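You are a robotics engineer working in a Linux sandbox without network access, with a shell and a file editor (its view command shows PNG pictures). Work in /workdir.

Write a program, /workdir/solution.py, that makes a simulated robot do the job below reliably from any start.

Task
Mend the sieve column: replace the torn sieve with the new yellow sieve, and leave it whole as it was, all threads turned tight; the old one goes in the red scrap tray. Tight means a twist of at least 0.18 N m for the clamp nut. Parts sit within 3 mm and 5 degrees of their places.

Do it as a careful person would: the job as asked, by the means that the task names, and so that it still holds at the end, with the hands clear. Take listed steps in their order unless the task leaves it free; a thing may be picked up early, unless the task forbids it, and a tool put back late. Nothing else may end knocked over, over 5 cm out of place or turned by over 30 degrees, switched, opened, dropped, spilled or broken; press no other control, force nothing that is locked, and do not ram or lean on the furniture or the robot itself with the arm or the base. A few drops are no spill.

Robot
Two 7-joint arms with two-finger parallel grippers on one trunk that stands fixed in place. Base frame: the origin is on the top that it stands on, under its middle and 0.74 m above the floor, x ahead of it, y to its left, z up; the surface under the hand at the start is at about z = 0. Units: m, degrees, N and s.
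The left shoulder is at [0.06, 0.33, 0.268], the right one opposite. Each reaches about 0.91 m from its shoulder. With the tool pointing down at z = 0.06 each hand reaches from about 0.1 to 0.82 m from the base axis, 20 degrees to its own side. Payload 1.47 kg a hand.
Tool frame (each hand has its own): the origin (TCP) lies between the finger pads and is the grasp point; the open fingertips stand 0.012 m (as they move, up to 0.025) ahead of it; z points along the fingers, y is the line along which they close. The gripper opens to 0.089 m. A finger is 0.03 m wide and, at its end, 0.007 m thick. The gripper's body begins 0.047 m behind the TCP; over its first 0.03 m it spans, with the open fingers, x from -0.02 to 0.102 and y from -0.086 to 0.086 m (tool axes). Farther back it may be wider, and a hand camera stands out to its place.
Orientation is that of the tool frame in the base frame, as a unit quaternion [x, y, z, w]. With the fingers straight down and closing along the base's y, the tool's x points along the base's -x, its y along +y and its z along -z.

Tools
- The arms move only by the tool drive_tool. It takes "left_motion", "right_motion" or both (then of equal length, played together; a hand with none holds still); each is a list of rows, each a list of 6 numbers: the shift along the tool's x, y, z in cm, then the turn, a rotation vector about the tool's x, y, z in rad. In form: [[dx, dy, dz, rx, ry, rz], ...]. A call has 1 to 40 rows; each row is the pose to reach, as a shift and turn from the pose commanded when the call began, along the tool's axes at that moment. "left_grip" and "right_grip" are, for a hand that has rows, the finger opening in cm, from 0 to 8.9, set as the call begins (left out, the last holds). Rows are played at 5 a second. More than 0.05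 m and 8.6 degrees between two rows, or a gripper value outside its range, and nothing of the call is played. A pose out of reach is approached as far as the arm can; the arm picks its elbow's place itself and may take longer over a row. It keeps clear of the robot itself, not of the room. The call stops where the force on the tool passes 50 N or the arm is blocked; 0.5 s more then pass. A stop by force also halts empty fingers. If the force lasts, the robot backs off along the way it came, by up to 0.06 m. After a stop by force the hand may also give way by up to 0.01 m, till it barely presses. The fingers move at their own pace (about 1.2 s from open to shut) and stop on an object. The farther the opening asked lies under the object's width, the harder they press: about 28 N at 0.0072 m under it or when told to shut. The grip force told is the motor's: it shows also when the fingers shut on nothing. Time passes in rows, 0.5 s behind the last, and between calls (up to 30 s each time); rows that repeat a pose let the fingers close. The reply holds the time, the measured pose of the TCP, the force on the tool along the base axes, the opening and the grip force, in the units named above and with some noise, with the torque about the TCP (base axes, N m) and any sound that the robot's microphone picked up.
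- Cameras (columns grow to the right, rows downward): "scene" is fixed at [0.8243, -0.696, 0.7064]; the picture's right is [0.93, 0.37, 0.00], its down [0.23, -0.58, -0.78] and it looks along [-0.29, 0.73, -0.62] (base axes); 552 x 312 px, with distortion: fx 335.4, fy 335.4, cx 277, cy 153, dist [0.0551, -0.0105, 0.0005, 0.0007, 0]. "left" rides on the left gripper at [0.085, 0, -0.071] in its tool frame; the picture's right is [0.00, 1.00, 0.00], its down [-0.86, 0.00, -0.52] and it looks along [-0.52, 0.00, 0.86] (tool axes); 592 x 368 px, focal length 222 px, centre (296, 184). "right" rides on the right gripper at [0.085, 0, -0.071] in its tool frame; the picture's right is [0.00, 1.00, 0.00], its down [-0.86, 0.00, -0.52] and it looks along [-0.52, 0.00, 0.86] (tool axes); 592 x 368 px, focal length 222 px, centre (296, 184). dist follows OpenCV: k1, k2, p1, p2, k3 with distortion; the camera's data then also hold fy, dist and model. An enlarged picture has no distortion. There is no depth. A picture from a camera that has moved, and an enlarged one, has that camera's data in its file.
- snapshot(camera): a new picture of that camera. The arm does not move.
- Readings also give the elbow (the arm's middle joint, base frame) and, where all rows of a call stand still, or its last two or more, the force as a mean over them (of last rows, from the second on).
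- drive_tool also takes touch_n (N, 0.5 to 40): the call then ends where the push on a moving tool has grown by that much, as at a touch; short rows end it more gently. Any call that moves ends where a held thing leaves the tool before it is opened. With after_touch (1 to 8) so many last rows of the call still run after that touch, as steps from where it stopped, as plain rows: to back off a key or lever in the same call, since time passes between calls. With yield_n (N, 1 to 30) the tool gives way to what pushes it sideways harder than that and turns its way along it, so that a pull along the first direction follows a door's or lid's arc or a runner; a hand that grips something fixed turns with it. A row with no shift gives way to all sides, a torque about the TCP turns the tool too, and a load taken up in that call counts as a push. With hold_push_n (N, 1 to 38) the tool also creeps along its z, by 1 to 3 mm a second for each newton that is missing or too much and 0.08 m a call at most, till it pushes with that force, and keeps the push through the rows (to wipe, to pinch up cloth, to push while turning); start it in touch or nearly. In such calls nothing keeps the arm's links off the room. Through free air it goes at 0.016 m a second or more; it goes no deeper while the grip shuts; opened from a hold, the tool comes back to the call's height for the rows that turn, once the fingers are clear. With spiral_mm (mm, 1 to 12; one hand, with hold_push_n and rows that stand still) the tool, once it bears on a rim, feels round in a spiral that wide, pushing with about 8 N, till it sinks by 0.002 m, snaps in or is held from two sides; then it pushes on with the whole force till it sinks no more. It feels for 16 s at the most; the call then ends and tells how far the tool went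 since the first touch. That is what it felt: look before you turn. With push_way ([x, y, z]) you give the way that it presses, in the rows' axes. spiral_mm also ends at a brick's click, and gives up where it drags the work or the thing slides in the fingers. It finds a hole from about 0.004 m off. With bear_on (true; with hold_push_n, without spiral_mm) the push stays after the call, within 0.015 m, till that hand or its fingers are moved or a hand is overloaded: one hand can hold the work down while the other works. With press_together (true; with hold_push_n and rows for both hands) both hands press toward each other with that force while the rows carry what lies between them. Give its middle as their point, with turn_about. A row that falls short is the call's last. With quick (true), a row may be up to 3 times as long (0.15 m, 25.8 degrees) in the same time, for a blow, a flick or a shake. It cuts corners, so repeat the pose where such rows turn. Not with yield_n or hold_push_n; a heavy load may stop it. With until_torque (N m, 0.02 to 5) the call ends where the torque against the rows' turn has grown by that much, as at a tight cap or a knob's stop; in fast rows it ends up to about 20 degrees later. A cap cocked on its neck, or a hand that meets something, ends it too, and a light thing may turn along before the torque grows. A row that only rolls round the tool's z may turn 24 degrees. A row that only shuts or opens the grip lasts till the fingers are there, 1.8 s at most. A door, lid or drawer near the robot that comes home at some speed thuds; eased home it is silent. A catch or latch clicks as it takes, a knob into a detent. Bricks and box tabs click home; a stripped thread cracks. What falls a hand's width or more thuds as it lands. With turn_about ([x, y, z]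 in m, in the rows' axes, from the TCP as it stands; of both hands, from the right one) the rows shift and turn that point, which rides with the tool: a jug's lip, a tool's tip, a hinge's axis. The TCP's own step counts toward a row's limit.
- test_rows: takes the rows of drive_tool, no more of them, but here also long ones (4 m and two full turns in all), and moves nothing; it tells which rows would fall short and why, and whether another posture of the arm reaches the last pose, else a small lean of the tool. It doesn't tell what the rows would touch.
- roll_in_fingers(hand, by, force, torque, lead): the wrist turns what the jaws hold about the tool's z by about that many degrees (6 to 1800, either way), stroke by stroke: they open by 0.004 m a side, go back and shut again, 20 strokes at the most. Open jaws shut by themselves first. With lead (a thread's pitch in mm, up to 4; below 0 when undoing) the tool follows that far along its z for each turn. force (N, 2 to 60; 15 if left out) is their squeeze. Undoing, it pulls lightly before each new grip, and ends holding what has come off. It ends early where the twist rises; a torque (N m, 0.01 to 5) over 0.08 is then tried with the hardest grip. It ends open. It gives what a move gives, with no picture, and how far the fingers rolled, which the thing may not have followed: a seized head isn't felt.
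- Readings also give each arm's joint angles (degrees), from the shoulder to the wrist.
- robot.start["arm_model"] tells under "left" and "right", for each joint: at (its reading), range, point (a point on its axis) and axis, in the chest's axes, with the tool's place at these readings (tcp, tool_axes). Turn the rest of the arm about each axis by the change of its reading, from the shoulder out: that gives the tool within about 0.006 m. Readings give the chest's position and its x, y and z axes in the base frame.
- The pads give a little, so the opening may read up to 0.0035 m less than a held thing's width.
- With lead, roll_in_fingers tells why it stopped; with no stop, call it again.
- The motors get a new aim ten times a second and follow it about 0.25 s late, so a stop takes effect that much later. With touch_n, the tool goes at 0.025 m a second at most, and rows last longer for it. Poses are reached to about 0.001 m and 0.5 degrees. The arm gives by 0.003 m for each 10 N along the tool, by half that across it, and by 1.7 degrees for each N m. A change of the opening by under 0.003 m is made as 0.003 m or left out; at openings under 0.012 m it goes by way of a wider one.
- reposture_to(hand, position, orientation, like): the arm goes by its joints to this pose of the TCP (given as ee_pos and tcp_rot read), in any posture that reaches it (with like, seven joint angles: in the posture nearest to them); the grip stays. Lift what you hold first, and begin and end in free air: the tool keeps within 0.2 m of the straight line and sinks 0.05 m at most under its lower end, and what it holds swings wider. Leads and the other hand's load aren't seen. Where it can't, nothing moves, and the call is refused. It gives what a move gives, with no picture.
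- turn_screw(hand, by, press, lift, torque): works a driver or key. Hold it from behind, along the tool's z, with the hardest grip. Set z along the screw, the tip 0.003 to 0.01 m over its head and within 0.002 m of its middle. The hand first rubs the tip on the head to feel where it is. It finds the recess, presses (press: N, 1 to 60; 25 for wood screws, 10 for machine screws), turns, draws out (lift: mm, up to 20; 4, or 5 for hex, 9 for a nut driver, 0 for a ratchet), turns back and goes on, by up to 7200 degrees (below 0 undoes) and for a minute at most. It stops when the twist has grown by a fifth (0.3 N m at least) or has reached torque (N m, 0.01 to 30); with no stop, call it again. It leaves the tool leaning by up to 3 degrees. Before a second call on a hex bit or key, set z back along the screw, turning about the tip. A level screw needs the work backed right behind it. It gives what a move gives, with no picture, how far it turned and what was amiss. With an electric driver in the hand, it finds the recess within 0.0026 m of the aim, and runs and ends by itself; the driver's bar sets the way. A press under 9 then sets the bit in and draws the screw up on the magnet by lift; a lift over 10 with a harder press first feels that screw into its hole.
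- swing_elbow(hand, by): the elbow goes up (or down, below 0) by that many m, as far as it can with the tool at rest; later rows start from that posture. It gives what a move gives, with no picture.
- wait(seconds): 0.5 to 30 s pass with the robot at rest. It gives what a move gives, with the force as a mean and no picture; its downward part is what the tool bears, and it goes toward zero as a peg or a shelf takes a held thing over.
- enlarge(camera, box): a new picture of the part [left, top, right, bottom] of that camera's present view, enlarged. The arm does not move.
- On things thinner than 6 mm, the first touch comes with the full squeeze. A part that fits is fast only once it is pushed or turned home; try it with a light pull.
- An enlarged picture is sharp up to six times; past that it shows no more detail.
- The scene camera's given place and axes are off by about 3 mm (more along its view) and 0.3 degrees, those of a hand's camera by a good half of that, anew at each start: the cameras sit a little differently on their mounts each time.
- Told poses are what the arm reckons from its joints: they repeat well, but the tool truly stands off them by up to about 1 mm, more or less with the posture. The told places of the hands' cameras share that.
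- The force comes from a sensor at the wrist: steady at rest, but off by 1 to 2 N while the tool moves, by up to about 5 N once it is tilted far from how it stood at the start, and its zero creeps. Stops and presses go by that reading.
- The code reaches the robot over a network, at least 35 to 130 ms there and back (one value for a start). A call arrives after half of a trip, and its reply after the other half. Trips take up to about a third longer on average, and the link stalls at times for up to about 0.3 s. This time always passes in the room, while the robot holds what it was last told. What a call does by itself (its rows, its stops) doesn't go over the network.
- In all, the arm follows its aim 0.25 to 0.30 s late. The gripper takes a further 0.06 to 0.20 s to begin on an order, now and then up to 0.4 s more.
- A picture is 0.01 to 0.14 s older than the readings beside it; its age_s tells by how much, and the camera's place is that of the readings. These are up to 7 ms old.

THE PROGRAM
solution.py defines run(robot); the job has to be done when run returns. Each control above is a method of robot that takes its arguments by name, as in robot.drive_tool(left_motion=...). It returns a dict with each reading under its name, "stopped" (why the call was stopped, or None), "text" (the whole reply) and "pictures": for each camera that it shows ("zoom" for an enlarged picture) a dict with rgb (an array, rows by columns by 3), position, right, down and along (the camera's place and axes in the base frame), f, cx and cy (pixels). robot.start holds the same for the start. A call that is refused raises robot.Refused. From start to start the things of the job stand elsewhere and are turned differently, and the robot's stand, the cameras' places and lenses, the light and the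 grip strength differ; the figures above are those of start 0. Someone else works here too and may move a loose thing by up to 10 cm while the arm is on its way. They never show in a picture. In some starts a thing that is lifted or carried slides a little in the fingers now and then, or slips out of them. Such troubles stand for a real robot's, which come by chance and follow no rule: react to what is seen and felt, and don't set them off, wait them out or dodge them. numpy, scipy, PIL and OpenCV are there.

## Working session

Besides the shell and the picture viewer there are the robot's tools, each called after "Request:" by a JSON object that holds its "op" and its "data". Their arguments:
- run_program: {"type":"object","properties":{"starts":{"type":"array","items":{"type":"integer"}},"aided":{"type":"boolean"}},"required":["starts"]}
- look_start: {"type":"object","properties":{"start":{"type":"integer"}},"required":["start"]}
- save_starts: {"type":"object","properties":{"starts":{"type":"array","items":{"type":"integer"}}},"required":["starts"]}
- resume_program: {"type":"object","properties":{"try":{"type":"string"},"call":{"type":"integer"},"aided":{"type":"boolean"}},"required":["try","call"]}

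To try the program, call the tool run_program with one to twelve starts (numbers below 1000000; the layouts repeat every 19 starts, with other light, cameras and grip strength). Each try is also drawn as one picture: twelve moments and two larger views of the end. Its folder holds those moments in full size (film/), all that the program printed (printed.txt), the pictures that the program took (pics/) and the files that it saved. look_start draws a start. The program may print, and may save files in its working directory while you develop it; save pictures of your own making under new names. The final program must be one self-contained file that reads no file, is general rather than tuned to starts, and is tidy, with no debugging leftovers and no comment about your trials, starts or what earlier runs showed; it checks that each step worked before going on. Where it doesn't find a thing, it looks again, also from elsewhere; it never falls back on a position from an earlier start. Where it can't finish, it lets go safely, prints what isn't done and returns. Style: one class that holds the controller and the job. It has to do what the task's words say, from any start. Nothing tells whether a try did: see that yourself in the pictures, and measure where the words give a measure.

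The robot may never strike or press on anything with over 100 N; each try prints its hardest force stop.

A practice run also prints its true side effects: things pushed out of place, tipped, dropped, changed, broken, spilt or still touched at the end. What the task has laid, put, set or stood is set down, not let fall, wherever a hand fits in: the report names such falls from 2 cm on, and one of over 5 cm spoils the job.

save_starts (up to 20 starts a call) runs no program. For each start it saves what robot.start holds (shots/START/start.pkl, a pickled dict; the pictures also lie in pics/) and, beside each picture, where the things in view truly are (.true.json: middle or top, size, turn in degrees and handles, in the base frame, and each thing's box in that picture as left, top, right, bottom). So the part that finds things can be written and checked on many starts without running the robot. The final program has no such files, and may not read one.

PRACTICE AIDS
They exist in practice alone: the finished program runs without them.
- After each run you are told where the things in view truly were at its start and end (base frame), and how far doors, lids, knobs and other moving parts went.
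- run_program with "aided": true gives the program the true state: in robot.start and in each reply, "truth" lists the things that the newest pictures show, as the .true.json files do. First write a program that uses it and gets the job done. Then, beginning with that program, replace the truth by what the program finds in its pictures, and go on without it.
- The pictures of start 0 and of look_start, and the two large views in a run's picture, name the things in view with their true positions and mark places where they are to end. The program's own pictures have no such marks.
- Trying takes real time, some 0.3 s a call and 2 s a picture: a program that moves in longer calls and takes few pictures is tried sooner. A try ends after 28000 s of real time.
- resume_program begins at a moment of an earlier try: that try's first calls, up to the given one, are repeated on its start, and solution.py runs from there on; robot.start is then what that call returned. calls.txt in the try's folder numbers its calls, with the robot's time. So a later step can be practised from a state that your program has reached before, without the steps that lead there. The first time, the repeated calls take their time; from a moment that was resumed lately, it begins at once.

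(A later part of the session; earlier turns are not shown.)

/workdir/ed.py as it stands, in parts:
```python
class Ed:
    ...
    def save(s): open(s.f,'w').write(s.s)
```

Request:
{"op": "run_program", "data": {"starts": [80,81,82,83,84,85,86,87,88,89,90,91], "aided": false}}

```text
start 80: the program ran to its end; ended at 910 s after 568 calls; force stops 0; side effects: none; picture: runs/030_start80/film.png
truly, at the start (base frame, m): sieve clamp middle [0.517, -0.131, 0.091], turned 107.0 degrees; white fines pan middle [0.517, -0.131, 0.029], turned 107.0 degrees; blue sieve middle [0.517, -0.131, 0.053], turned 107.0 degrees; green sieve middle [0.517, -0.131, 0.077], turned 107.0 degrees; yellow sieve middle [0.559, 0.186, 0.021], turned 81.0 degrees; red sieve middle [0.517, -0.131, 0.125], turned 107.0 degrees; sieve cover middle [0.517, -0.131, 0.146], turned 107.0 degrees; clamp bar middle [0.517, -0.131, 0.164], turned 107.0 degrees; clamp nut middle [0.536, -0.194, 0.179], turned 107.0 degrees; clamp nut middle [0.497, -0.068, 0.179], turned 107.0 degrees; torn sieve middle [0.517, -0.131, 0.101], turned 107.0 degrees; red scrap tray top [0.529, -0.386, 0.004], turned 97.0 degrees; leaflet middle [0.246, -0.129, 0.133], turned 84.0 degrees; drying pan middle [0.31, -0.415, 0.012], turned -79.0 degrees; red scrap tray middle [0.529, -0.386, 0.015], turned 97.0 degrees
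truly, at the end (base frame, m): sieve clamp middle [0.517, -0.13, 0.091], turned 107.0 degrees; white fines pan middle [0.518, -0.13, 0.029], turned 107.0 degrees; blue sieve middle [0.518, -0.13, 0.053], turned 107.0 degrees; green sieve middle [0.518, -0.13, 0.077], turned 107.0 degrees; yellow sieve middle [0.518, -0.13, 0.101], turned 107.0 degrees; red sieve middle [0.518, -0.13, 0.125], turned 107.0 degrees; sieve cover middle [0.519, -0.131, 0.146], turned 107.0 degrees; clamp bar middle [0.518, -0.13, 0.164], turned 107.0 degrees; clamp nut middle [0.537, -0.193, 0.179], turned -119.0 degrees; clamp nut middle [0.497, -0.067, 0.179], turned -136.0 degrees; torn sieve middle [0.531, -0.383, 0.019], turned 82.0 degrees; red scrap tray top [0.529, -0.386, 0.004], turned 97.0 degrees; drying pan middle [0.31, -0.415, 0.012], turned -79.0 degrees; red scrap tray middle [0.529, -0.386, 0.015], turned 97.0 degrees; support block middle [0.169, -0.575, 0.015], turned 178.0 degrees; leaflet middle [0.246, -0.129, 0.133], turned 84.0 degrees

start 81: the program ran to its end; ended at 870 s after 540 calls; force stops 0; side effects: none; picture: runs/030_start81/film.png
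truly, at the start (base frame, m): sieve clamp middle [0.56, 0.015, 0.091], turned 132.0 degrees; white fines pan middle [0.56, 0.015, 0.029], turned 132.0 degrees; blue sieve middle [0.56, 0.015, 0.053], turned 132.0 degrees; green sieve middle [0.56, 0.015, 0.077], turned 132.0 degrees; yellow sieve middle [0.549, 0.315, 0.021], turned 93.0 degrees; red sieve middle [0.56, 0.015, 0.125], turned 132.0 degrees; sieve cover middle [0.56, 0.015, 0.146], turned 132.0 degrees; clamp bar middle [0.56, 0.015, 0.164], turned 132.0 degrees; clamp nut middle [0.604, -0.034, 0.179], turned 132.0 degrees; clamp nut middle [0.516, 0.064, 0.179], turned 132.0 degrees; torn sieve middle [0.56, 0.015, 0.101], turned 132.0 degrees; red scrap tray top [0.529, -0.271, 0.004], turned 104.0 degrees; leaflet middle [0.218, -0.017, 0.133], turned 84.0 degrees; drying pan middle [0.31, -0.315, 0.012], turned -79.0 degrees; red scrap tray middle [0.529, -0.271, 0.015], turned 104.0 degrees; sieve board middle [0.509, 0.349, 0.007], turned 93.0 degrees
truly, at the end (base frame, m): sieve clamp middle [0.56, 0.015, 0.091], turned 132.0 degrees; white fines pan middle [0.56, 0.015, 0.029], turned 132.0 degrees; blue sieve middle [0.56, 0.015, 0.053], turned 132.0 degrees; green sieve middle [0.56, 0.015, 0.077], turned 132.0 degrees; yellow sieve middle [0.56, 0.015, 0.101], turned 131.0 degrees; red sieve middle [0.56, 0.015, 0.125], turned 135.0 degrees; sieve cover middle [0.561, 0.015, 0.146], turned 135.0 degrees; clamp bar middle [0.56, 0.016, 0.164], turned 132.0 degrees; clamp nut middle [0.604, -0.034, 0.179], turned -112.0 degrees; clamp nut middle [0.516, 0.064, 0.179], turned -123.0 degrees; torn sieve middle [0.528, -0.272, 0.019], turned 105.0 degrees; red scrap tray top [0.529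, -0.271, 0.004], turned 104.0 degrees; drying pan middle [0.31, -0.315, 0.012], turned -79.0 degrees; support block middle [0.17, -0.475, 0.015], turned 178.0 degrees; sieve board middle [0.509, 0.349, 0.007], turned 93.0 degrees; red scrap tray middle [0.529, -0.271, 0.015], turned 104.0 degrees

start 82: the program ran to its end; ended at 917 s after 538 calls; force stops 0; side effects: none; picture: runs/030_start82/film.png
truly, at the start (base frame, m): sieve clamp middle [0.556, -0.067, 0.091], turned 140.0 degrees; white fines pan middle [0.556, -0.067, 0.029], turned 140.0 degrees; blue sieve middle [0.556, -0.067, 0.053], turned 140.0 degrees; green sieve middle [0.556, -0.067, 0.077], turned 140.0 degrees; yellow sieve middle [0.531, 0.298, 0.021], turned 91.0 degrees; red sieve middle [0.556, -0.067, 0.125], turned 140.0 degrees; sieve cover middle [0.556, -0.067, 0.146], turned 140.0 degrees; clamp bar middle [0.556, -0.067, 0.164], turned 140.0 degrees; clamp nut middle [0.606, -0.109, 0.179], turned 140.0 degrees; clamp nut middle [0.505, -0.025, 0.179], turned 140.0 degrees; torn sieve middle [0.556, -0.067, 0.101], turned 140.0 degrees; red scrap tray top [0.525, -0.283, 0.004], turned 58.0 degrees; leaflet middle [0.252, -0.016, 0.133], turned 84.0 degrees; drying pan middle [0.31, -0.315, 0.012], turned -79.0 degrees; red scrap tray middle [0.525, -0.283, 0.015], turned 58.0 degrees
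truly, at the end (base frame, m): sieve clamp middle [0.555, -0.068, 0.091], turned 139.0 degrees; white fines pan middle [0.555, -0.069, 0.029], turned 139.0 degrees; blue sieve middle [0.555, -0.069, 0.053], turned 139.0 degrees; green sieve middle [0.555, -0.069, 0.077], turned 139.0 degrees; yellow sieve middle [0.555, -0.069, 0.101], turned 139.0 degrees; red sieve middle [0.555, -0.07, 0.125], turned 139.0 degrees; sieve cover middle [0.554, -0.069, 0.146], turned 139.0 degrees; clamp bar middle [0.555, -0.069, 0.164], turned 139.0 degrees; clamp nut middle [0.605, -0.112, 0.179], turned -102.0 degrees; clamp nut middle [0.505, -0.025, 0.179], turned -114.0 degrees; torn sieve middle [0.523, -0.282, 0.019], turned 118.0 degrees; red scrap tray top [0.525, -0.283, 0.004], turned 58.0 degrees; drying pan middle [0.31, -0.315, 0.012], turned -79.0 degrees; support block middle [0.169, -0.475, 0.015], turned 178.0 degrees; sieve board middle [0.492, 0.333, 0.007], turned 91.0 degrees; red scrap tray middle [0.525, -0.283, 0.015], turned 58.0 degrees

start 83: the program ran to its end; ended at 908 s after 546 calls; force stops 0; side effects: none; picture: runs/030_start83/film.png
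truly, at the start (base frame, m): sieve clamp middle [0.57, 0.05, 0.091], turned 97.0 degrees; white fines pan middle [0.57, 0.05, 0.029], turned 97.0 degrees; blue sieve middle [0.57, 0.05, 0.053], turned 97.0 degrees; green sieve middle [0.57, 0.05, 0.077], turned 97.0 degrees; yellow sieve middle [0.554, 0.31, 0.021], turned 92.0 degrees; red sieve middle [0.57, 0.05, 0.125], turned 97.0 degrees; sieve cover middle [0.57, 0.05, 0.146], turned 97.0 degrees; clamp bar middle [0.57, 0.05, 0.164], turned 97.0 degrees; clamp nut middle [0.578, -0.016, 0.179], turned 97.0 degrees; clamp nut middle [0.562, 0.115, 0.179], turned 97.0 degrees; torn sieve middle [0.57, 0.05, 0.101], turned 97.0 degrees; red scrap tray top [0.527, -0.322, 0.004], turned 104.0 degrees; leaflet middle [0.239, -0.017, 0.133], turned 88.0 degrees; drying pan middle [0.31, -0.315, 0.012], turned -79.0 degrees; red scrap tray middle [0.527, -0.322, 0.015], turned 104.0 degrees
truly, at the end (base frame, m): sieve clamp middle [0.57, 0.05, 0.091], turned 97.0 degrees; white fines pan middle [0.57, 0.05, 0.029], turned 97.0 degrees; blue sieve middle [0.57, 0.05, 0.053], turned 97.0 degrees; green sieve middle [0.57, 0.05, 0.077], turned 97.0 degrees; yellow sieve middle [0.571, 0.05, 0.101], turned 95.0 degrees; red sieve middle [0.571, 0.051, 0.125], turned 97.0 degrees; sieve cover middle [0.572, 0.05, 0.146], turned 97.0 degrees; clamp bar middle [0.571, 0.05, 0.164], turned 97.0 degrees; clamp nut middle [0.578, -0.016, 0.179], turned 173.0 degrees; clamp nut middle [0.562, 0.115, 0.179], turned -144.0 degrees; torn sieve middle [0.526, -0.32, 0.019], turned 61.0 degrees; red scrap tray top [0.527, -0.322, 0.004], turned 104.0 degrees; drying pan middle [0.31, -0.315, 0.012], turned -79.0 degrees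; support block middle [0.169, -0.475, 0.015], turned 178.0 degrees; sieve board middle [0.514, 0.345, 0.007], turned 92.0 degrees; red scrap tray middle [0.527, -0.322, 0.015], turned 104.0 degrees

start 84: the program ran to its end; ended at 894 s after 538 calls; force stops 0; side effects: none; picture: runs/030_start84/film.png
truly, at the start (base frame, m): sieve clamp middle [0.489, -0.108, 0.091], turned 99.0 degrees; white fines pan middle [0.489, -0.108, 0.029], turned 99.0 degrees; blue sieve middle [0.489, -0.108, 0.053], turned 99.0 degrees; green sieve middle [0.489, -0.108, 0.077], turned 99.0 degrees; yellow sieve middle [0.557, 0.296, 0.021], turned 90.0 degrees; red sieve middle [0.489, -0.108, 0.125], turned 99.0 degrees; sieve cover middle [0.489, -0.108, 0.146], turned 99.0 degrees; clamp bar middle [0.489, -0.108, 0.164], turned 99.0 degrees; clamp nut middle [0.499, -0.174, 0.179], turned 99.0 degrees; clamp nut middle [0.479, -0.043, 0.179], turned 99.0 degrees; torn sieve middle [0.489, -0.108, 0.101], turned 99.0 degrees; red scrap tray top [0.511, -0.31, 0.004], turned 93.0 degrees; red scrap tray middle [0.511, -0.31, 0.015], turned 93.0 degrees; drying pan middle [0.31, -0.315, 0.012], turned -79.0 degrees; leaflet middle [0.246, -0.001, 0.133], turned 94.0 degrees
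truly, at the end (base frame, m): sieve clamp middle [0.488, -0.109, 0.091], turned 98.0 degrees; white fines pan middle [0.489, -0.109, 0.029], turned 98.0 degrees; blue sieve middle [0.489, -0.109, 0.053], turned 98.0 degrees; green sieve middle [0.489, -0.109, 0.077], turned 98.0 degrees; yellow sieve middle [0.489, -0.108, 0.101], turned 98.0 degrees; red sieve middle [0.489, -0.109, 0.125], turned 99.0 degrees; sieve cover middle [0.488, -0.109, 0.146], turned 96.0 degrees; clamp bar middle [0.489, -0.108, 0.164], turned 98.0 degrees; clamp nut middle [0.498, -0.174, 0.179], turned -160.0 degrees; clamp nut middle [0.479, -0.043, 0.179], turned -127.0 degrees; torn sieve middle [0.511, -0.309, 0.019], turned 77.0 degrees; red scrap tray top [0.511, -0.31, 0.004], turned 93.0 degrees; drying pan middle [0.31, -0.315, 0.012], turned -79.0 degrees; support block middle [0.169, -0.475, 0.015], turned 178.0 degrees; red scrap tray middle [0.511, -0.31, 0.015], turned 93.0 degrees; sieve board middle [0.518, 0.332, 0.007], turned 90.0 degrees

start 85: the program ran to its end; ended at 934 s after 568 calls; force stops 0; side effects: none; picture: runs/030_start85/film.png
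truly, at the start (base frame, m): sieve clamp middle [0.476, -0.01, 0.091], turned 131.0 degrees; white fines pan middle [0.476, -0.01, 0.029], turned 131.0 degrees; blue sieve middle [0.476, -0.01, 0.053], turned 131.0 degrees; green sieve middle [0.476, -0.01, 0.077], turned 131.0 degrees; yellow sieve middle [0.555, 0.231, 0.021], turned 89.0 degrees; red sieve middle [0.476, -0.01, 0.125], turned 131.0 degrees; sieve cover middle [0.476, -0.01, 0.146], turned 131.0 degrees; clamp bar middle [0.476, -0.01, 0.164], turned 131.0 degrees; clamp nut middle [0.52, -0.06, 0.179], turned 131.0 degrees; clamp nut middle [0.433, 0.04, 0.179], turned 131.0 degrees; torn sieve middle [0.476, -0.01, 0.101], turned 131.0 degrees; red scrap tray top [0.519, -0.372, 0.004], turned 74.0 degrees; leaflet middle [0.228, -0.059, 0.133], turned 89.0 degrees; sieve board middle [0.517, 0.268, 0.007], turned 89.0 degrees; drying pan middle [0.31, -0.365, 0.012], turned -79.0 degrees; red scrap tray middle [0.519, -0.372, 0.015], turned 74.0 degrees
truly, at the end (base frame, m): sieve clamp middle [0.475, -0.012, 0.091], turned 130.0 degrees; white fines pan middle [0.475, -0.012, 0.029], turned 131.0 degrees; blue sieve middle [0.475, -0.012, 0.053], turned 131.0 degrees; green sieve middle [0.475, -0.012, 0.077], turned 131.0 degrees; yellow sieve middle [0.475, -0.013, 0.101], turned 130.0 degrees; red sieve middle [0.475, -0.013, 0.125], turned 130.0 degrees; sieve cover middle [0.475, -0.012, 0.146], turned 130.0 degrees; clamp bar middle [0.475, -0.011, 0.164], turned 130.0 degrees; clamp nut middle [0.518, -0.062, 0.179], turned -106.0 degrees; clamp nut middle [0.433, 0.039, 0.179], turned -123.0 degrees; torn sieve middle [0.521, -0.371, 0.019], turned 89.0 degrees; red scrap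 tray top [0.519, -0.372, 0.004], turned 74.0 degrees; drying pan middle [0.31, -0.365, 0.012], turned -79.0 degrees; support block middle [0.169, -0.525, 0.015], turned 178.0 degrees; red scrap tray middle [0.519, -0.372, 0.015], turned 74.0 degrees; sieve board middle [0.517, 0.268, 0.007], turned 89.0 degrees

start 86: the program ran to its end; ended at 921 s after 547 calls; force stops 0; side effects: none; picture: runs/030_start86/film.png
truly, at the start (base frame, m): sieve clamp middle [0.444, -0.053, 0.091], turned 74.0 degrees; white fines pan middle [0.444, -0.053, 0.029], turned 74.0 degrees; blue sieve middle [0.444, -0.053, 0.053], turned 74.0 degrees; green sieve middle [0.444, -0.053, 0.077], turned 74.0 degrees; yellow sieve middle [0.544, 0.31, 0.021], turned 96.0 degrees; red sieve middle [0.444, -0.053, 0.125], turned 74.0 degrees; sieve cover middle [0.444, -0.053, 0.146], turned 74.0 degrees; clamp bar middle [0.444, -0.053, 0.164], turned 74.0 degrees; clamp nut middle [0.426, -0.116, 0.179], turned 74.0 degrees; clamp nut middle [0.463, 0.011, 0.179], turned 74.0 degrees; torn sieve middle [0.444, -0.053, 0.101], turned 74.0 degrees; red scrap tray top [0.526, -0.284, 0.004], turned 115.0 degrees; leaflet middle [0.22, -0.028, 0.133], turned 85.0 degrees; drying pan middle [0.31, -0.315, 0.012], turned -79.0 degrees; red scrap tray middle [0.526, -0.284, 0.015], turned 115.0 degrees
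truly, at the end (base frame, m): sieve clamp middle [0.444, -0.053, 0.091], turned 74.0 degrees; white fines pan middle [0.445, -0.053, 0.029], turned 73.0 degrees; blue sieve middle [0.445, -0.053, 0.053], turned 73.0 degrees; green sieve middle [0.445, -0.053, 0.077], turned 73.0 degrees; yellow sieve middle [0.445, -0.053, 0.101], turned 74.0 degrees; red sieve middle [0.445, -0.053, 0.125], turned 74.0 degrees; sieve cover middle [0.444, -0.053, 0.146], turned 73.0 degrees; clamp bar middle [0.445, -0.053, 0.164], turned 73.0 degrees; clamp nut middle [0.426, -0.116, 0.179], turned -163.0 degrees; clamp nut middle [0.463, 0.011, 0.179], turned -127.0 degrees; torn sieve middle [0.526, -0.282, 0.019], turned 41.0 degrees; red scrap tray top [0.526, -0.284, 0.004], turned 115.0 degrees; drying pan middle [0.31, -0.315, 0.012], turned -79.0 degrees; support block middle [0.169, -0.475, 0.015], turned 178.0 degrees; sieve board middle [0.502, 0.342, 0.007], turned 96.0 degrees; red scrap tray middle [0.526, -0.284, 0.015], turned 115.0 degrees

start 87: the program ran to its end; ended at 1056 s after 605 calls; force stops 0; side effects: none; picture: runs/030_start87/film.png
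truly, at the start (base frame, m): sieve clamp middle [0.459, -0.075, 0.091], turned 22.0 degrees; white fines pan middle [0.459, -0.075, 0.029], turned 22.0 degrees; blue sieve middle [0.459, -0.075, 0.053], turned 22.0 degrees; green sieve middle [0.459, -0.075, 0.077], turned 22.0 degrees; yellow sieve middle [0.532, 0.304, 0.021], turned 86.0 degrees; red sieve middle [0.459, -0.075, 0.125], turned 22.0 degrees; sieve cover middle [0.459, -0.075, 0.146], turned 22.0 degrees; clamp bar middle [0.459, -0.075, 0.164], turned 22.0 degrees; clamp nut middle [0.397, -0.099, 0.179], turned 22.0 degrees; clamp nut middle [0.52, -0.051, 0.179], turned 22.0 degrees; torn sieve middle [0.459, -0.075, 0.101], turned 22.0 degrees; red scrap tray top [0.536, -0.314, 0.004], turned 101.0 degrees; leaflet middle [0.224, -0.028, 0.133], turned 87.0 degrees; drying pan middle [0.31, -0.315, 0.012], turned -79.0 degrees
truly, at the end (base frame, m): sieve clamp middle [0.458, -0.075, 0.091], turned 22.0 degrees; white fines pan middle [0.459, -0.076, 0.029], turned 21.0 degrees; blue sieve middle [0.459, -0.076, 0.053], turned 21.0 degrees; green sieve middle [0.459, -0.076, 0.077], turned 21.0 degrees; yellow sieve middle [0.459, -0.076, 0.101], turned 20.0 degrees; red sieve middle [0.459, -0.075, 0.125], turned 21.0 degrees; sieve cover middle [0.459, -0.075, 0.146], turned 21.0 degrees; clamp bar middle [0.459, -0.075, 0.164], turned 22.0 degrees; clamp nut middle [0.397, -0.099, 0.179], turned 157.0 degrees; clamp nut middle [0.52, -0.051, 0.179], turned 81.0 degrees; torn sieve middle [0.53, -0.288, 0.019], turned -4.0 degrees; red scrap tray top [0.536, -0.313, 0.004], turned 101.0 degrees; drying pan middle [0.31, -0.315, 0.012], turned -79.0 degrees; support block middle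 [0.169, -0.475, 0.015], turned 178.0 degrees; sieve board middle [0.497, 0.343, 0.007], turned 86.0 degrees; red scrap tray middle [0.536, -0.313, 0.015], turned 101.0 degrees

start 88: the program ran to its end; ended at 1007 s after 685 calls; force stops 0; side effects: none; picture: runs/030_start88/film.png
truly, at the start (base frame, m): sieve clamp middle [0.493, -0.094, 0.091], turned 131.0 degrees; white fines pan middle [0.493, -0.094, 0.029], turned 131.0 degrees; blue sieve middle [0.493, -0.094, 0.053], turned 131.0 degrees; green sieve middle [0.493, -0.094, 0.077], turned 131.0 degrees; yellow sieve middle [0.545, 0.228, 0.021], turned 90.0 degrees; red sieve middle [0.493, -0.094, 0.125], turned 131.0 degrees; sieve cover middle [0.493, -0.094, 0.146], turned 131.0 degrees; clamp bar middle [0.493, -0.094, 0.164], turned 131.0 degrees; clamp nut middle [0.537, -0.144, 0.179], turned 131.0 degrees; clamp nut middle [0.449, -0.045, 0.179], turned 131.0 degrees; torn sieve middle [0.493, -0.094, 0.101], turned 131.0 degrees; red scrap tray top [0.519, -0.348, 0.004], turned 90.0 degrees; leaflet middle [0.25, -0.061, 0.133], turned 89.0 degrees; drying pan middle [0.31, -0.365, 0.012], turned -79.0 degrees; red scrap tray middle [0.519, -0.348, 0.015], turned 90.0 degrees; sieve board middle [0.507, 0.264, 0.007], turned 90.0 degrees
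truly, at the end (base frame, m): sieve clamp middle [0.493, -0.094, 0.091], turned 131.0 degrees; white fines pan middle [0.494, -0.094, 0.029], turned 131.0 degrees; blue sieve middle [0.494, -0.094, 0.053], turned 131.0 degrees; green sieve middle [0.494, -0.094, 0.077], turned 131.0 degrees; yellow sieve middle [0.494, -0.094, 0.101], turned 131.0 degrees; red sieve middle [0.494, -0.093, 0.125], turned 131.0 degrees; sieve cover middle [0.494, -0.094, 0.146], turned 131.0 degrees; clamp bar middle [0.493, -0.094, 0.164], turned 131.0 degrees; clamp nut middle [0.537, -0.144, 0.179], turned -121.0 degrees; clamp nut middle [0.45, -0.045, 0.179], turned -110.0 degrees; torn sieve middle [0.52, -0.348, 0.019], turned 106.0 degrees; red scrap tray top [0.519, -0.348, 0.004], turned 90.0 degrees; drying pan middle [0.31, -0.365, 0.012], turned -79.0 degrees; support block middle [0.169, -0.525, 0.015], turned 178.0 degrees; red scrap tray middle [0.519, -0.348, 0.015], turned 90.0 degrees; sieve board middle [0.507, 0.264, 0.007], turned 90.0 degrees

start 89: the program ran to its end; ended at 934 s after 565 calls; force stops 0; side effects: none; picture: runs/030_start89/film.png
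truly, at the start (base frame, m): sieve clamp middle [0.475, -0.151, 0.091], turned 139.0 degrees; white fines pan middle [0.475, -0.151, 0.029], turned 139.0 degrees; blue sieve middle [0.475, -0.151, 0.053], turned 139.0 degrees; green sieve middle [0.475, -0.151, 0.077], turned 139.0 degrees; yellow sieve middle [0.54, 0.196, 0.021], turned 89.0 degrees; red sieve middle [0.475, -0.151, 0.125], turned 139.0 degrees; sieve cover middle [0.475, -0.151, 0.146], turned 139.0 degrees; clamp bar middle [0.475, -0.151, 0.164], turned 139.0 degrees; clamp nut middle [0.525, -0.195, 0.179], turned 139.0 degrees; clamp nut middle [0.426, -0.107, 0.179], turned 139.0 degrees; torn sieve middle [0.475, -0.151, 0.101], turned 139.0 degrees; red scrap tray top [0.52, -0.389, 0.004], turned 117.0 degrees; leaflet middle [0.239, -0.112, 0.133], turned 88.0 degrees; drying pan middle [0.31, -0.415, 0.012], turned -79.0 degrees
truly, at the end (base frame, m): sieve clamp middle [0.475, -0.151, 0.091], turned 139.0 degrees; white fines pan middle [0.475, -0.151, 0.029], turned 139.0 degrees; blue sieve middle [0.475, -0.151, 0.053], turned 139.0 degrees; green sieve middle [0.475, -0.151, 0.077], turned 139.0 degrees; yellow sieve middle [0.475, -0.151, 0.101], turned 139.0 degrees; red sieve middle [0.475, -0.152, 0.125], turned 138.0 degrees; sieve cover middle [0.475, -0.151, 0.146], turned 138.0 degrees; clamp bar middle [0.474, -0.15, 0.164], turned 138.0 degrees; clamp nut middle [0.524, -0.195, 0.179], turned -100.0 degrees; clamp nut middle [0.425, -0.107, 0.179], turned -95.0 degrees; torn sieve middle [0.511, -0.393, 0.019], turned 102.0 degrees; red scrap tray top [0.52, -0.389, 0.004], turned 117.0 degrees; drying pan middle [0.31, -0.415, 0.012], turned -79.0 degrees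; red scrap tray middle [0.52, -0.389, 0.015], turned 117.0 degrees; support block middle [0.169, -0.575, 0.015], turned 178.0 degrees; leaflet middle [0.239, -0.112, 0.133], turned 88.0 degrees

start 90: the program ran to its end; ended at 1082 s after 691 calls; force stops 0; side effects: none; picture: runs/030_start90/film.png
truly, at the start (base frame, m): sieve clamp middle [0.55, -0.108, 0.091], turned 87.0 degrees; white fines pan middle [0.55, -0.108, 0.029], turned 87.0 degrees; blue sieve middle [0.55, -0.108, 0.053], turned 87.0 degrees; green sieve middle [0.55, -0.108, 0.077], turned 87.0 degrees; yellow sieve middle [0.543, 0.306, 0.021], turned 87.0 degrees; red sieve middle [0.55, -0.108, 0.125], turned 87.0 degrees; sieve cover middle [0.55, -0.108, 0.146], turned 87.0 degrees; clamp bar middle [0.55, -0.108, 0.164], turned 87.0 degrees; clamp nut middle [0.546, -0.174, 0.179], turned 87.0 degrees; clamp nut middle [0.553, -0.042, 0.179], turned 87.0 degrees; torn sieve middle [0.55, -0.108, 0.101], turned 87.0 degrees; red scrap tray top [0.548, -0.309, 0.004], turned 98.0 degrees; leaflet middle [0.22, -0.011, 0.133], turned 86.0 degrees; drying pan middle [0.31, -0.315, 0.012], turned -79.0 degrees
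truly, at the end (base frame, m): sieve clamp middle [0.55, -0.108, 0.091], turned 87.0 degrees; white fines pan middle [0.55, -0.108, 0.029], turned 87.0 degrees; blue sieve middle [0.55, -0.108, 0.053], turned 87.0 degrees; green sieve middle [0.55, -0.108, 0.077], turned 87.0 degrees; yellow sieve middle [0.55, -0.108, 0.101], turned 87.0 degrees; red sieve middle [0.55, -0.108, 0.125], turned 87.0 degrees; sieve cover middle [0.55, -0.108, 0.146], turned 87.0 degrees; clamp bar middle [0.55, -0.108, 0.164], turned 87.0 degrees; clamp nut middle [0.546, -0.174, 0.179], turned -151.0 degrees; clamp nut middle [0.553, -0.042, 0.179], turned -170.0 degrees; torn sieve middle [0.549, -0.309, 0.019], turned 68.0 degrees; red scrap tray top [0.548, -0.309, 0.004], turned 98.0 degrees; drying pan middle [0.31, -0.315, 0.012], turned -79.0 degrees; support block middle [0.169, -0.475, 0.015], turned 178.0 degrees; sieve board middle [0.507, 0.344, 0.007], turned 87.0 degrees; red scrap tray middle [0.548, -0.309, 0.015], turned 98.0 degrees

start 91: the program ran to its end; ended at 947 s after 576 calls; force stops 0; side effects: none; picture: runs/030_start91/film.png
truly, at the start (base frame, m): sieve clamp middle [0.507, -0.131, 0.091], turned 134.0 degrees; white fines pan middle [0.506, -0.131, 0.029], turned 134.0 degrees; blue sieve middle [0.506, -0.131, 0.053], turned 134.0 degrees; green sieve middle [0.506, -0.131, 0.077], turned 134.0 degrees; yellow sieve middle [0.552, 0.26, 0.021], turned 92.0 degrees; red sieve middle [0.506, -0.131, 0.125], turned 134.0 degrees; sieve cover middle [0.506, -0.131, 0.146], turned 134.0 degrees; clamp bar middle [0.507, -0.131, 0.164], turned 134.0 degrees; clamp nut middle [0.553, -0.178, 0.179], turned 134.0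 degrees; clamp nut middle [0.46, -0.084, 0.179], turned 134.0 degrees; torn sieve middle [0.506, -0.131, 0.101], turned 134.0 degrees; red scrap tray top [0.536, -0.344, 0.004], turned 69.0 degrees; leaflet middle [0.219, -0.058, 0.133], turned 83.0 degrees; drying pan middle [0.31, -0.365, 0.012], turned -79.0 degrees; red scrap tray middle [0.536, -0.344, 0.015], turned 69.0 degrees
truly, at the end (base frame, m): sieve clamp middle [0.506, -0.131, 0.091], turned 134.0 degrees; white fines pan middle [0.506, -0.131, 0.029], turned 134.0 degrees; blue sieve middle [0.506, -0.131, 0.053], turned 134.0 degrees; green sieve middle [0.506, -0.131, 0.077], turned 134.0 degrees; yellow sieve middle [0.507, -0.131, 0.101], turned 134.0 degrees; red sieve middle [0.508, -0.132, 0.125], turned 133.0 degrees; sieve cover middle [0.508, -0.132, 0.146], turned 134.0 degrees; clamp bar middle [0.506, -0.132, 0.164], turned 134.0 degrees; clamp nut middle [0.552, -0.179, 0.179], turned -86.0 degrees; clamp nut middle [0.46, -0.084, 0.179], turned -75.0 degrees; torn sieve middle [0.535, -0.343, 0.019], turned 114.0 degrees; red scrap tray top [0.536, -0.344, 0.004], turned 69.0 degrees; drying pan middle [0.31, -0.365, 0.012], turned -79.0 degrees; support block middle [0.169, -0.525, 0.015], turned 178.0 degrees; red scrap tray middle [0.536, -0.344, 0.015], turned 69.0 degrees; sieve board middle [0.512, 0.295, 0.007], turned 92.0 degrees
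```

```bash
cd /workdir; cmp solution.py runs/030_start80/solution.py && echo same; for s in $(seq 80 91); do echo -n "$s: printed[$(cat runs/030_start$s/printed.txt | head -2)] rolls $(grep -c roll_in runs/030_start$s/calls.txt) tests $(grep -c test_rows runs/030_start$s/calls.txt) "; grep -B3 "wait" runs/030_start$s/calls.txt | awk '{printf "%s:%d%s ", $1,$2,substr($4,1,4)}'; echo; done
python - <<'E'
# runs of retries at a seat: enlarge followed by exactly 5 drives, repeated
import re
for s in range(80,92):
    c=[l.split() for l in open(f'/workdir/runs/030_start{s}/calls.txt')]; t=''.join({'drive_tool':'d','enlarge':'e','snapshot':'s'}.get(x[3],'o') for x in c)
    print(s,[(m.start()+1,round(float(c[m.start()][1])),m.group().count('ddddd')) for m in re.finditer(r'(?:d{5,6}s?e{1,2}){2,}',t)])
E
```

```text
same
80: printed[] rolls 2 tests 0 
81: printed[] rolls 2 tests 0 
82: printed[] rolls 2 tests 0 
83: printed[] rolls 2 tests 0 
84: printed[] rolls 2 tests 0 
85: printed[] rolls 2 tests 0 
86: printed[] rolls 3 tests 0 
87: printed[] rolls 2 tests 0 250:478snap 251:481driv 252:481enla 253:484wait 
88: printed[] rolls 2 tests 0 
89: printed[] rolls 2 tests 0 
90: printed[] rolls 2 tests 0 
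91: printed[] rolls 2 tests 0 
80 []
81 []
82 []
83 []
84 []
85 [(377, 599, 4), (478, 772, 3)]
86 []
87 [(373, 654, 4), (422, 707, 5)]
88 [(361, 560, 10), (480, 658, 4)]
89 [(359, 572, 4)]
90 [(360, 615, 10), (479, 721, 5)]
91 [(353, 568, 4), (404, 626, 4)]
```

```bash
cd /workdir && cmp solution.py final_v8.py && echo same && ls runs | tail -15 && d=$(ls -d runs/030_start87* | head -1) && ls $d && sed -n 205,275p $d/calls.txt | cut -c1-220 && ls $d/pics | tail -80 && cat $d/printed.txt
```

```text
same
029_start72
029_start76
029_start77
030_start80
030_start81
030_start82
030_start83
030_start84
030_start85
030_start86
030_start87
030_start88
030_start89
030_start90
030_start91
calls.txt
film
film.png
pics
printed.txt
solution.py
205 405.5 s enlarge
206 406.6 s drive_tool
207 409.1 s drive_tool
208 411.4 s drive_tool
209 413.5 s drive_tool
210 413.6 s enlarge
211 417.7 s drive_tool
212 417.8 s enlarge
213 420.0 s drive_tool
214 422.9 s drive_tool
215 425.0 s drive_tool
216 426.4 s drive_tool
217 431.6 s drive_tool
218 435.9 s drive_tool
219 436.0 s enlarge
220 438.1 s drive_tool
221 438.2 s snapshot
222 438.4 s snapshot
223 442.4 s drive_tool
224 442.5 s snapshot
225 442.7 s enlarge
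226 442.8 s enlarge
227 448.8 s drive_tool
228 448.9 s snapshot
229 449.1 s enlarge
230 449.2 s enlarge
231 450.3 s snapshot
232 450.4 s enlarge
233 450.6 s enlarge
234 451.0 s enlarge
235 454.5 s drive_tool
236 454.6 s enlarge
237 455.7 s drive_tool
238 458.4 s drive_tool
239 460.7 s drive_tool
240 462.8 s drive_tool
241 462.9 s enlarge
242 467.9 s drive_tool
243 468.1 s enlarge
244 470.3 s drive_tool
245 473.0 s drive_tool
246 475.1 s drive_tool
247 476.4 s drive_tool
248 478.2 s drive_tool
249 478.3 s snapshot
250 478.5 s snapshot
251 481.3 s drive_tool
252 481.5 s enlarge
253 484.6 s wait
254 484.7 s snapshot
255 487.9 s drive_tool
256 488.0 s snapshot
257 492.2 s drive_tool
258 492.3 s snapshot
259 496.3 s drive_tool
260 496.4 s snapshot
261 505.4 s drive_tool
262 505.5 s enlarge
263 511.2 s drive_tool
264 511.4 s enlarge
265 516.9 s enlarge
266 520.5 s drive_tool
267 523.2 s drive_tool
268 523.3 s enlarge
269 524.8 s swing_elbow
270 526.7 s drive_tool
271 526.9 s enlarge
272 527.3 s enlarge
273 528.6 s swing_elbow
274 533.1 s drive_tool
275 533.2 s enlarge
551_zoom.json
551_zoom.png
552_zoom.json
552_zoom.png
554_right.json
554_right.png
555_zoom.json
555_zoom.png
556_zoom.json
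556_zoom.png
562_zoom.json
562_zoom.png
564_zoom.json
564_zoom.png
567_zoom.json
567_zoom.png
572_zoom.json
572_zoom.png
574_zoom.json
574_zoom.png
575_right.json
575_right.png
576_zoom.json
576_zoom.png
577_zoom.json
577_zoom.png
584_right.json
584_right.png
585_zoom.json
585_zoom.png
586_zoom.json
586_zoom.png
587_zoom.json
587_zoom.png
590_right.json
590_right.png
591_zoom.json
591_zoom.png
603_right.json
603_right.png
604_zoom.json
604_zoom.png
609_right.json
609_right.png
610_zoom.json
610_zoom.png
611_zoom.json
611_zoom.png
612_zoom.json
612_zoom.png
616_right.json
616_right.png
617_zoom.json
617_zoom.png
629_right.json
629_right.png
630_zoom.json
630_zoom.png
635_right.json
635_right.png
636_zoom.json
636_zoom.png
637_zoom.json
637_zoom.png
638_zoom.json
638_zoom.png
640_right.json
640_right.png
641_zoom.json
641_zoom.png
642_zoom.json
642_zoom.png
649_zoom.json
649_zoom.png
651_right.json
651_right.png
652_scene.json
652_scene.png
654_zoom.json
654_zoom.png
```

```bash
cd /workdir && d=runs/030_start87 && ls $d/pics | grep png | awk -F_ '$1>=200 && $1<=330' | tr '\n' ' '; echo; ls $d/film; wc -l solution.py; python3 - <<'E'
import glob,os
from PIL import Image, ImageDraw
d='runs/030_start87/pics'
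fs=[f for f in sorted(glob.glob(d+'/*.png')) if 228<=int(os.path.basename(f)[:3])<=290]
W,H=400,260
n=len(fs);c=5;r=(n+c-1)//c
im=Image.new('RGB',(W*c,H*r),'white')
for i,f in enumerate(fs):
    p=Image.open(f).convert('RGB');p.thumbnail((W,H))
    ImageDraw.Draw(p).text((4,4),os.path.basename(f),fill=(255,0,0))
    im.paste(p,((i%c)*W,(i//c)*H))
im.save('s87_sheet.png');print(n)
E
```

```text
200_zoom.png 201_zoom.png 203_left.png 204_zoom.png 205_zoom.png 210_left.png 211_zoom.png 212_zoom.png 215_left.png 216_zoom.png 217_zoom.png 218_zoom.png 220_zoom.png 225_zoom.png 227_zoom.png 233_zoom.png 235_left.png 236_zoom.png 237_zoom.png 238_zoom.png 240_zoom.png 246_zoom.png 248_zoom.png 256_zoom.png 258_right.png 259_scene.png 261_right.png 262_zoom.png 263_zoom.png 265_right.png 266_zoom.png 267_zoom.png 268_right.png 269_zoom.png 270_zoom.png 271_zoom.png 273_zoom.png 279_zoom.png 281_zoom.png 287_right.png 288_scene.png 290_zoom.png 292_scene.png 294_right.png 296_right.png 298_right.png 300_zoom.png 303_zoom.png 304_zoom.png 307_zoom.png 310_zoom.png 311_zoom.png 314_zoom.png 320_zoom.png 323_zoom.png 324_left.png 325_zoom.png 
00_0s.png
01_44s.png
02_88s.png
03_130s.png
04_194s.png
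05_284s.png
06_436s.png
07_539s.png
08_706s.png
09_837s.png
10_988s.png
11_1056s.png
1726 solution.py
27
```

View /workdir/s87_sheet.png

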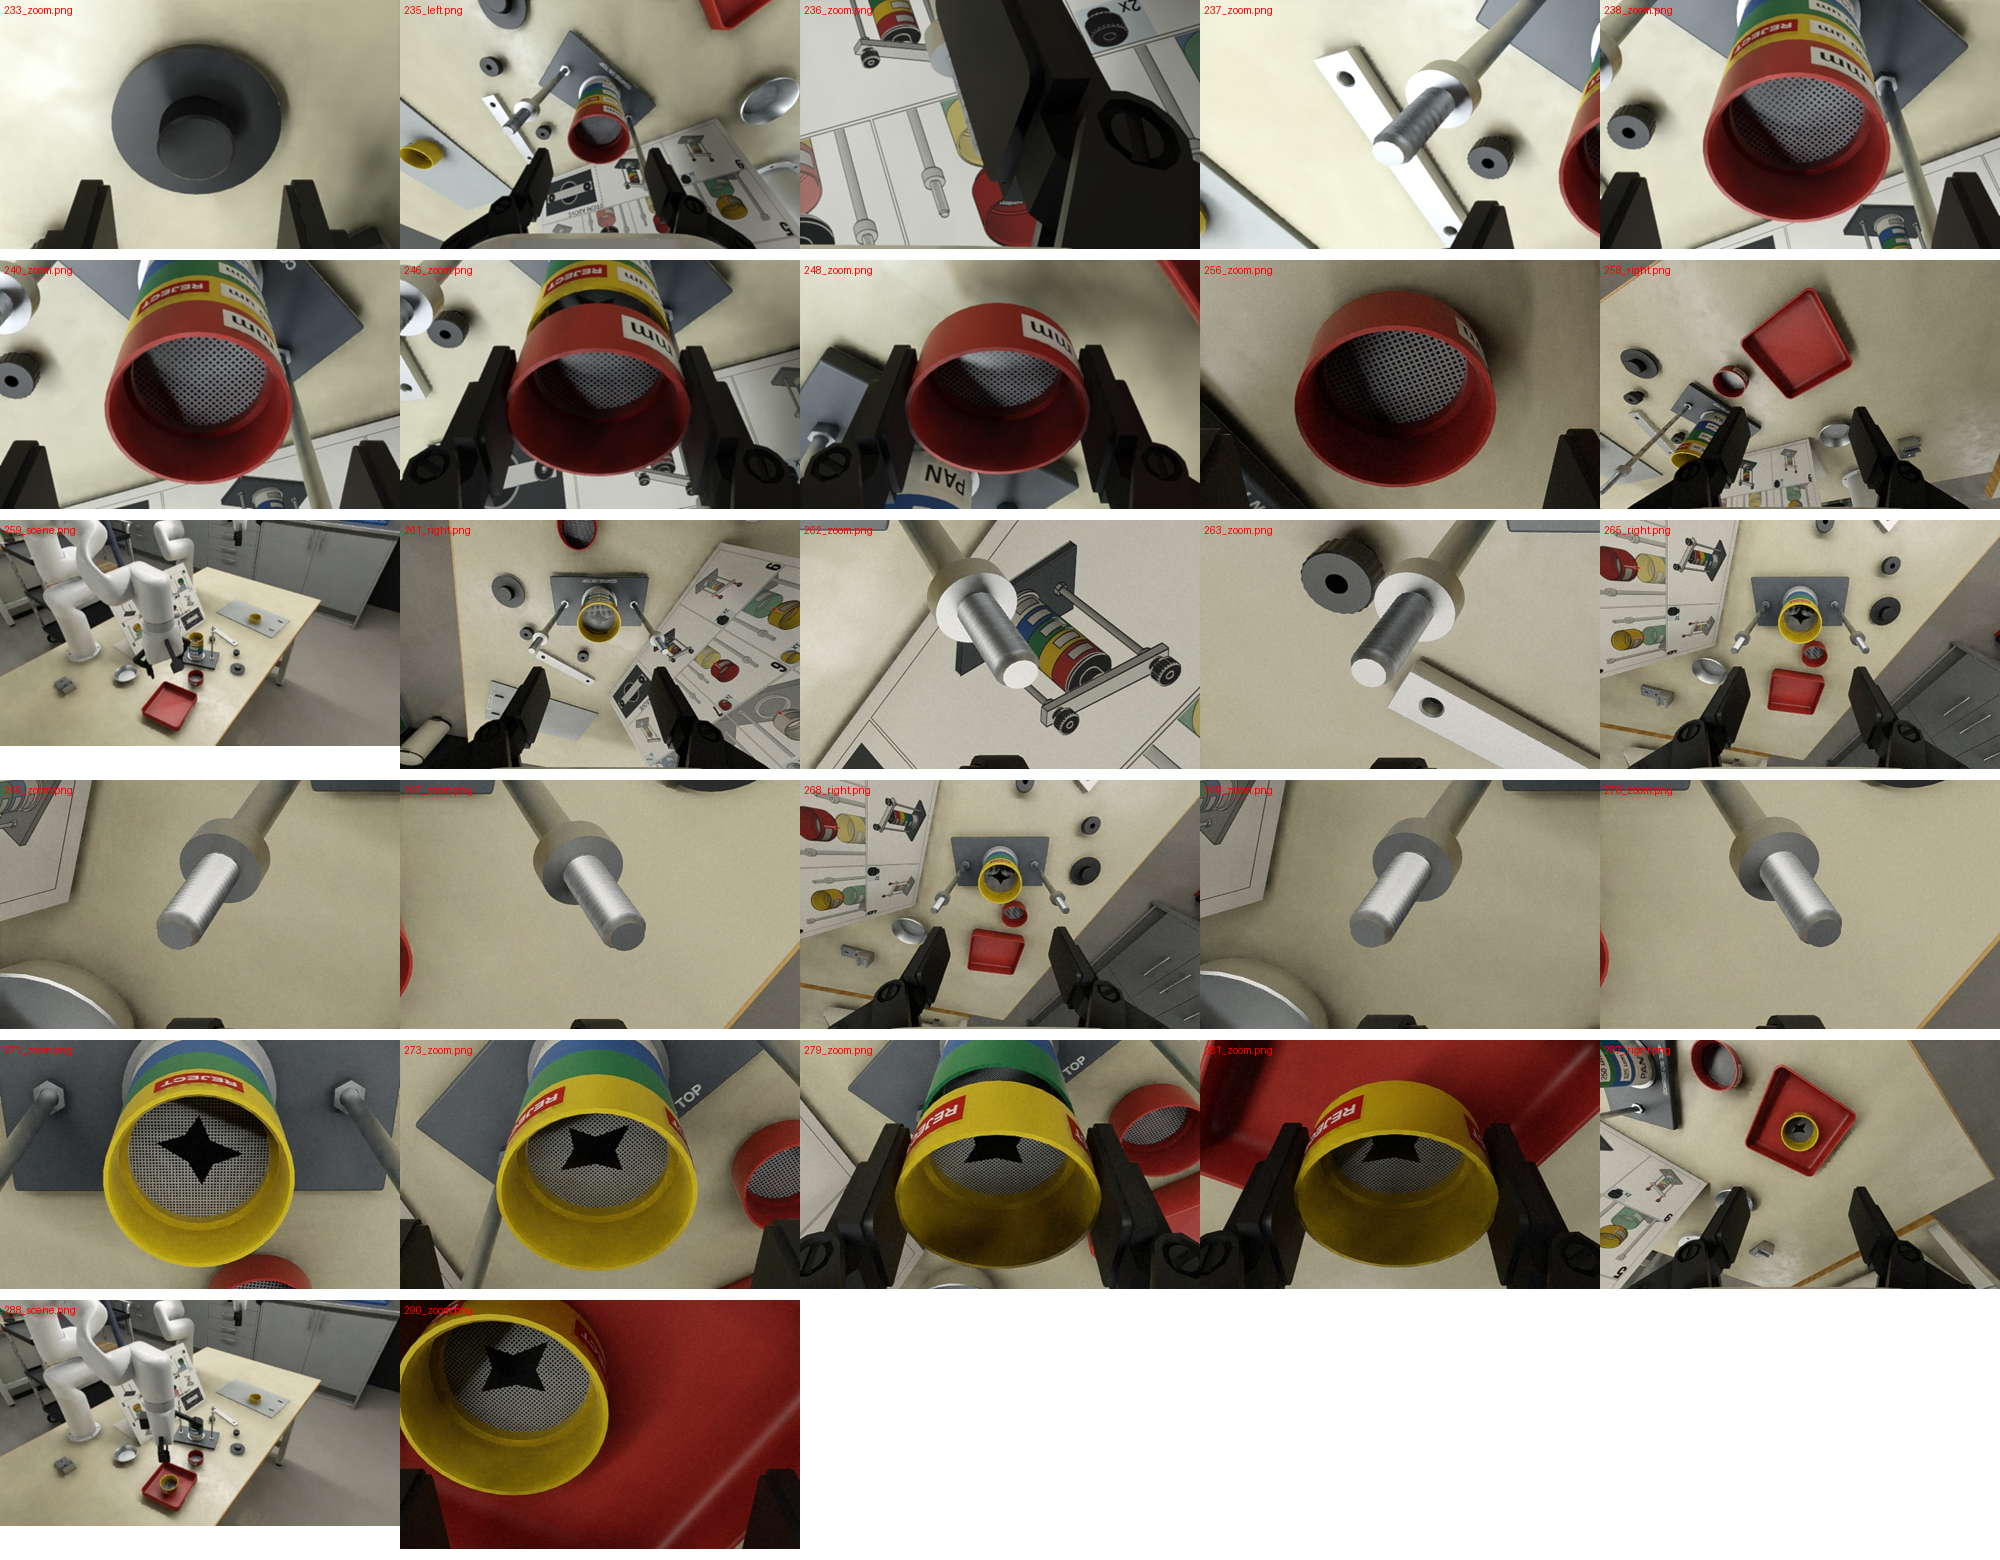

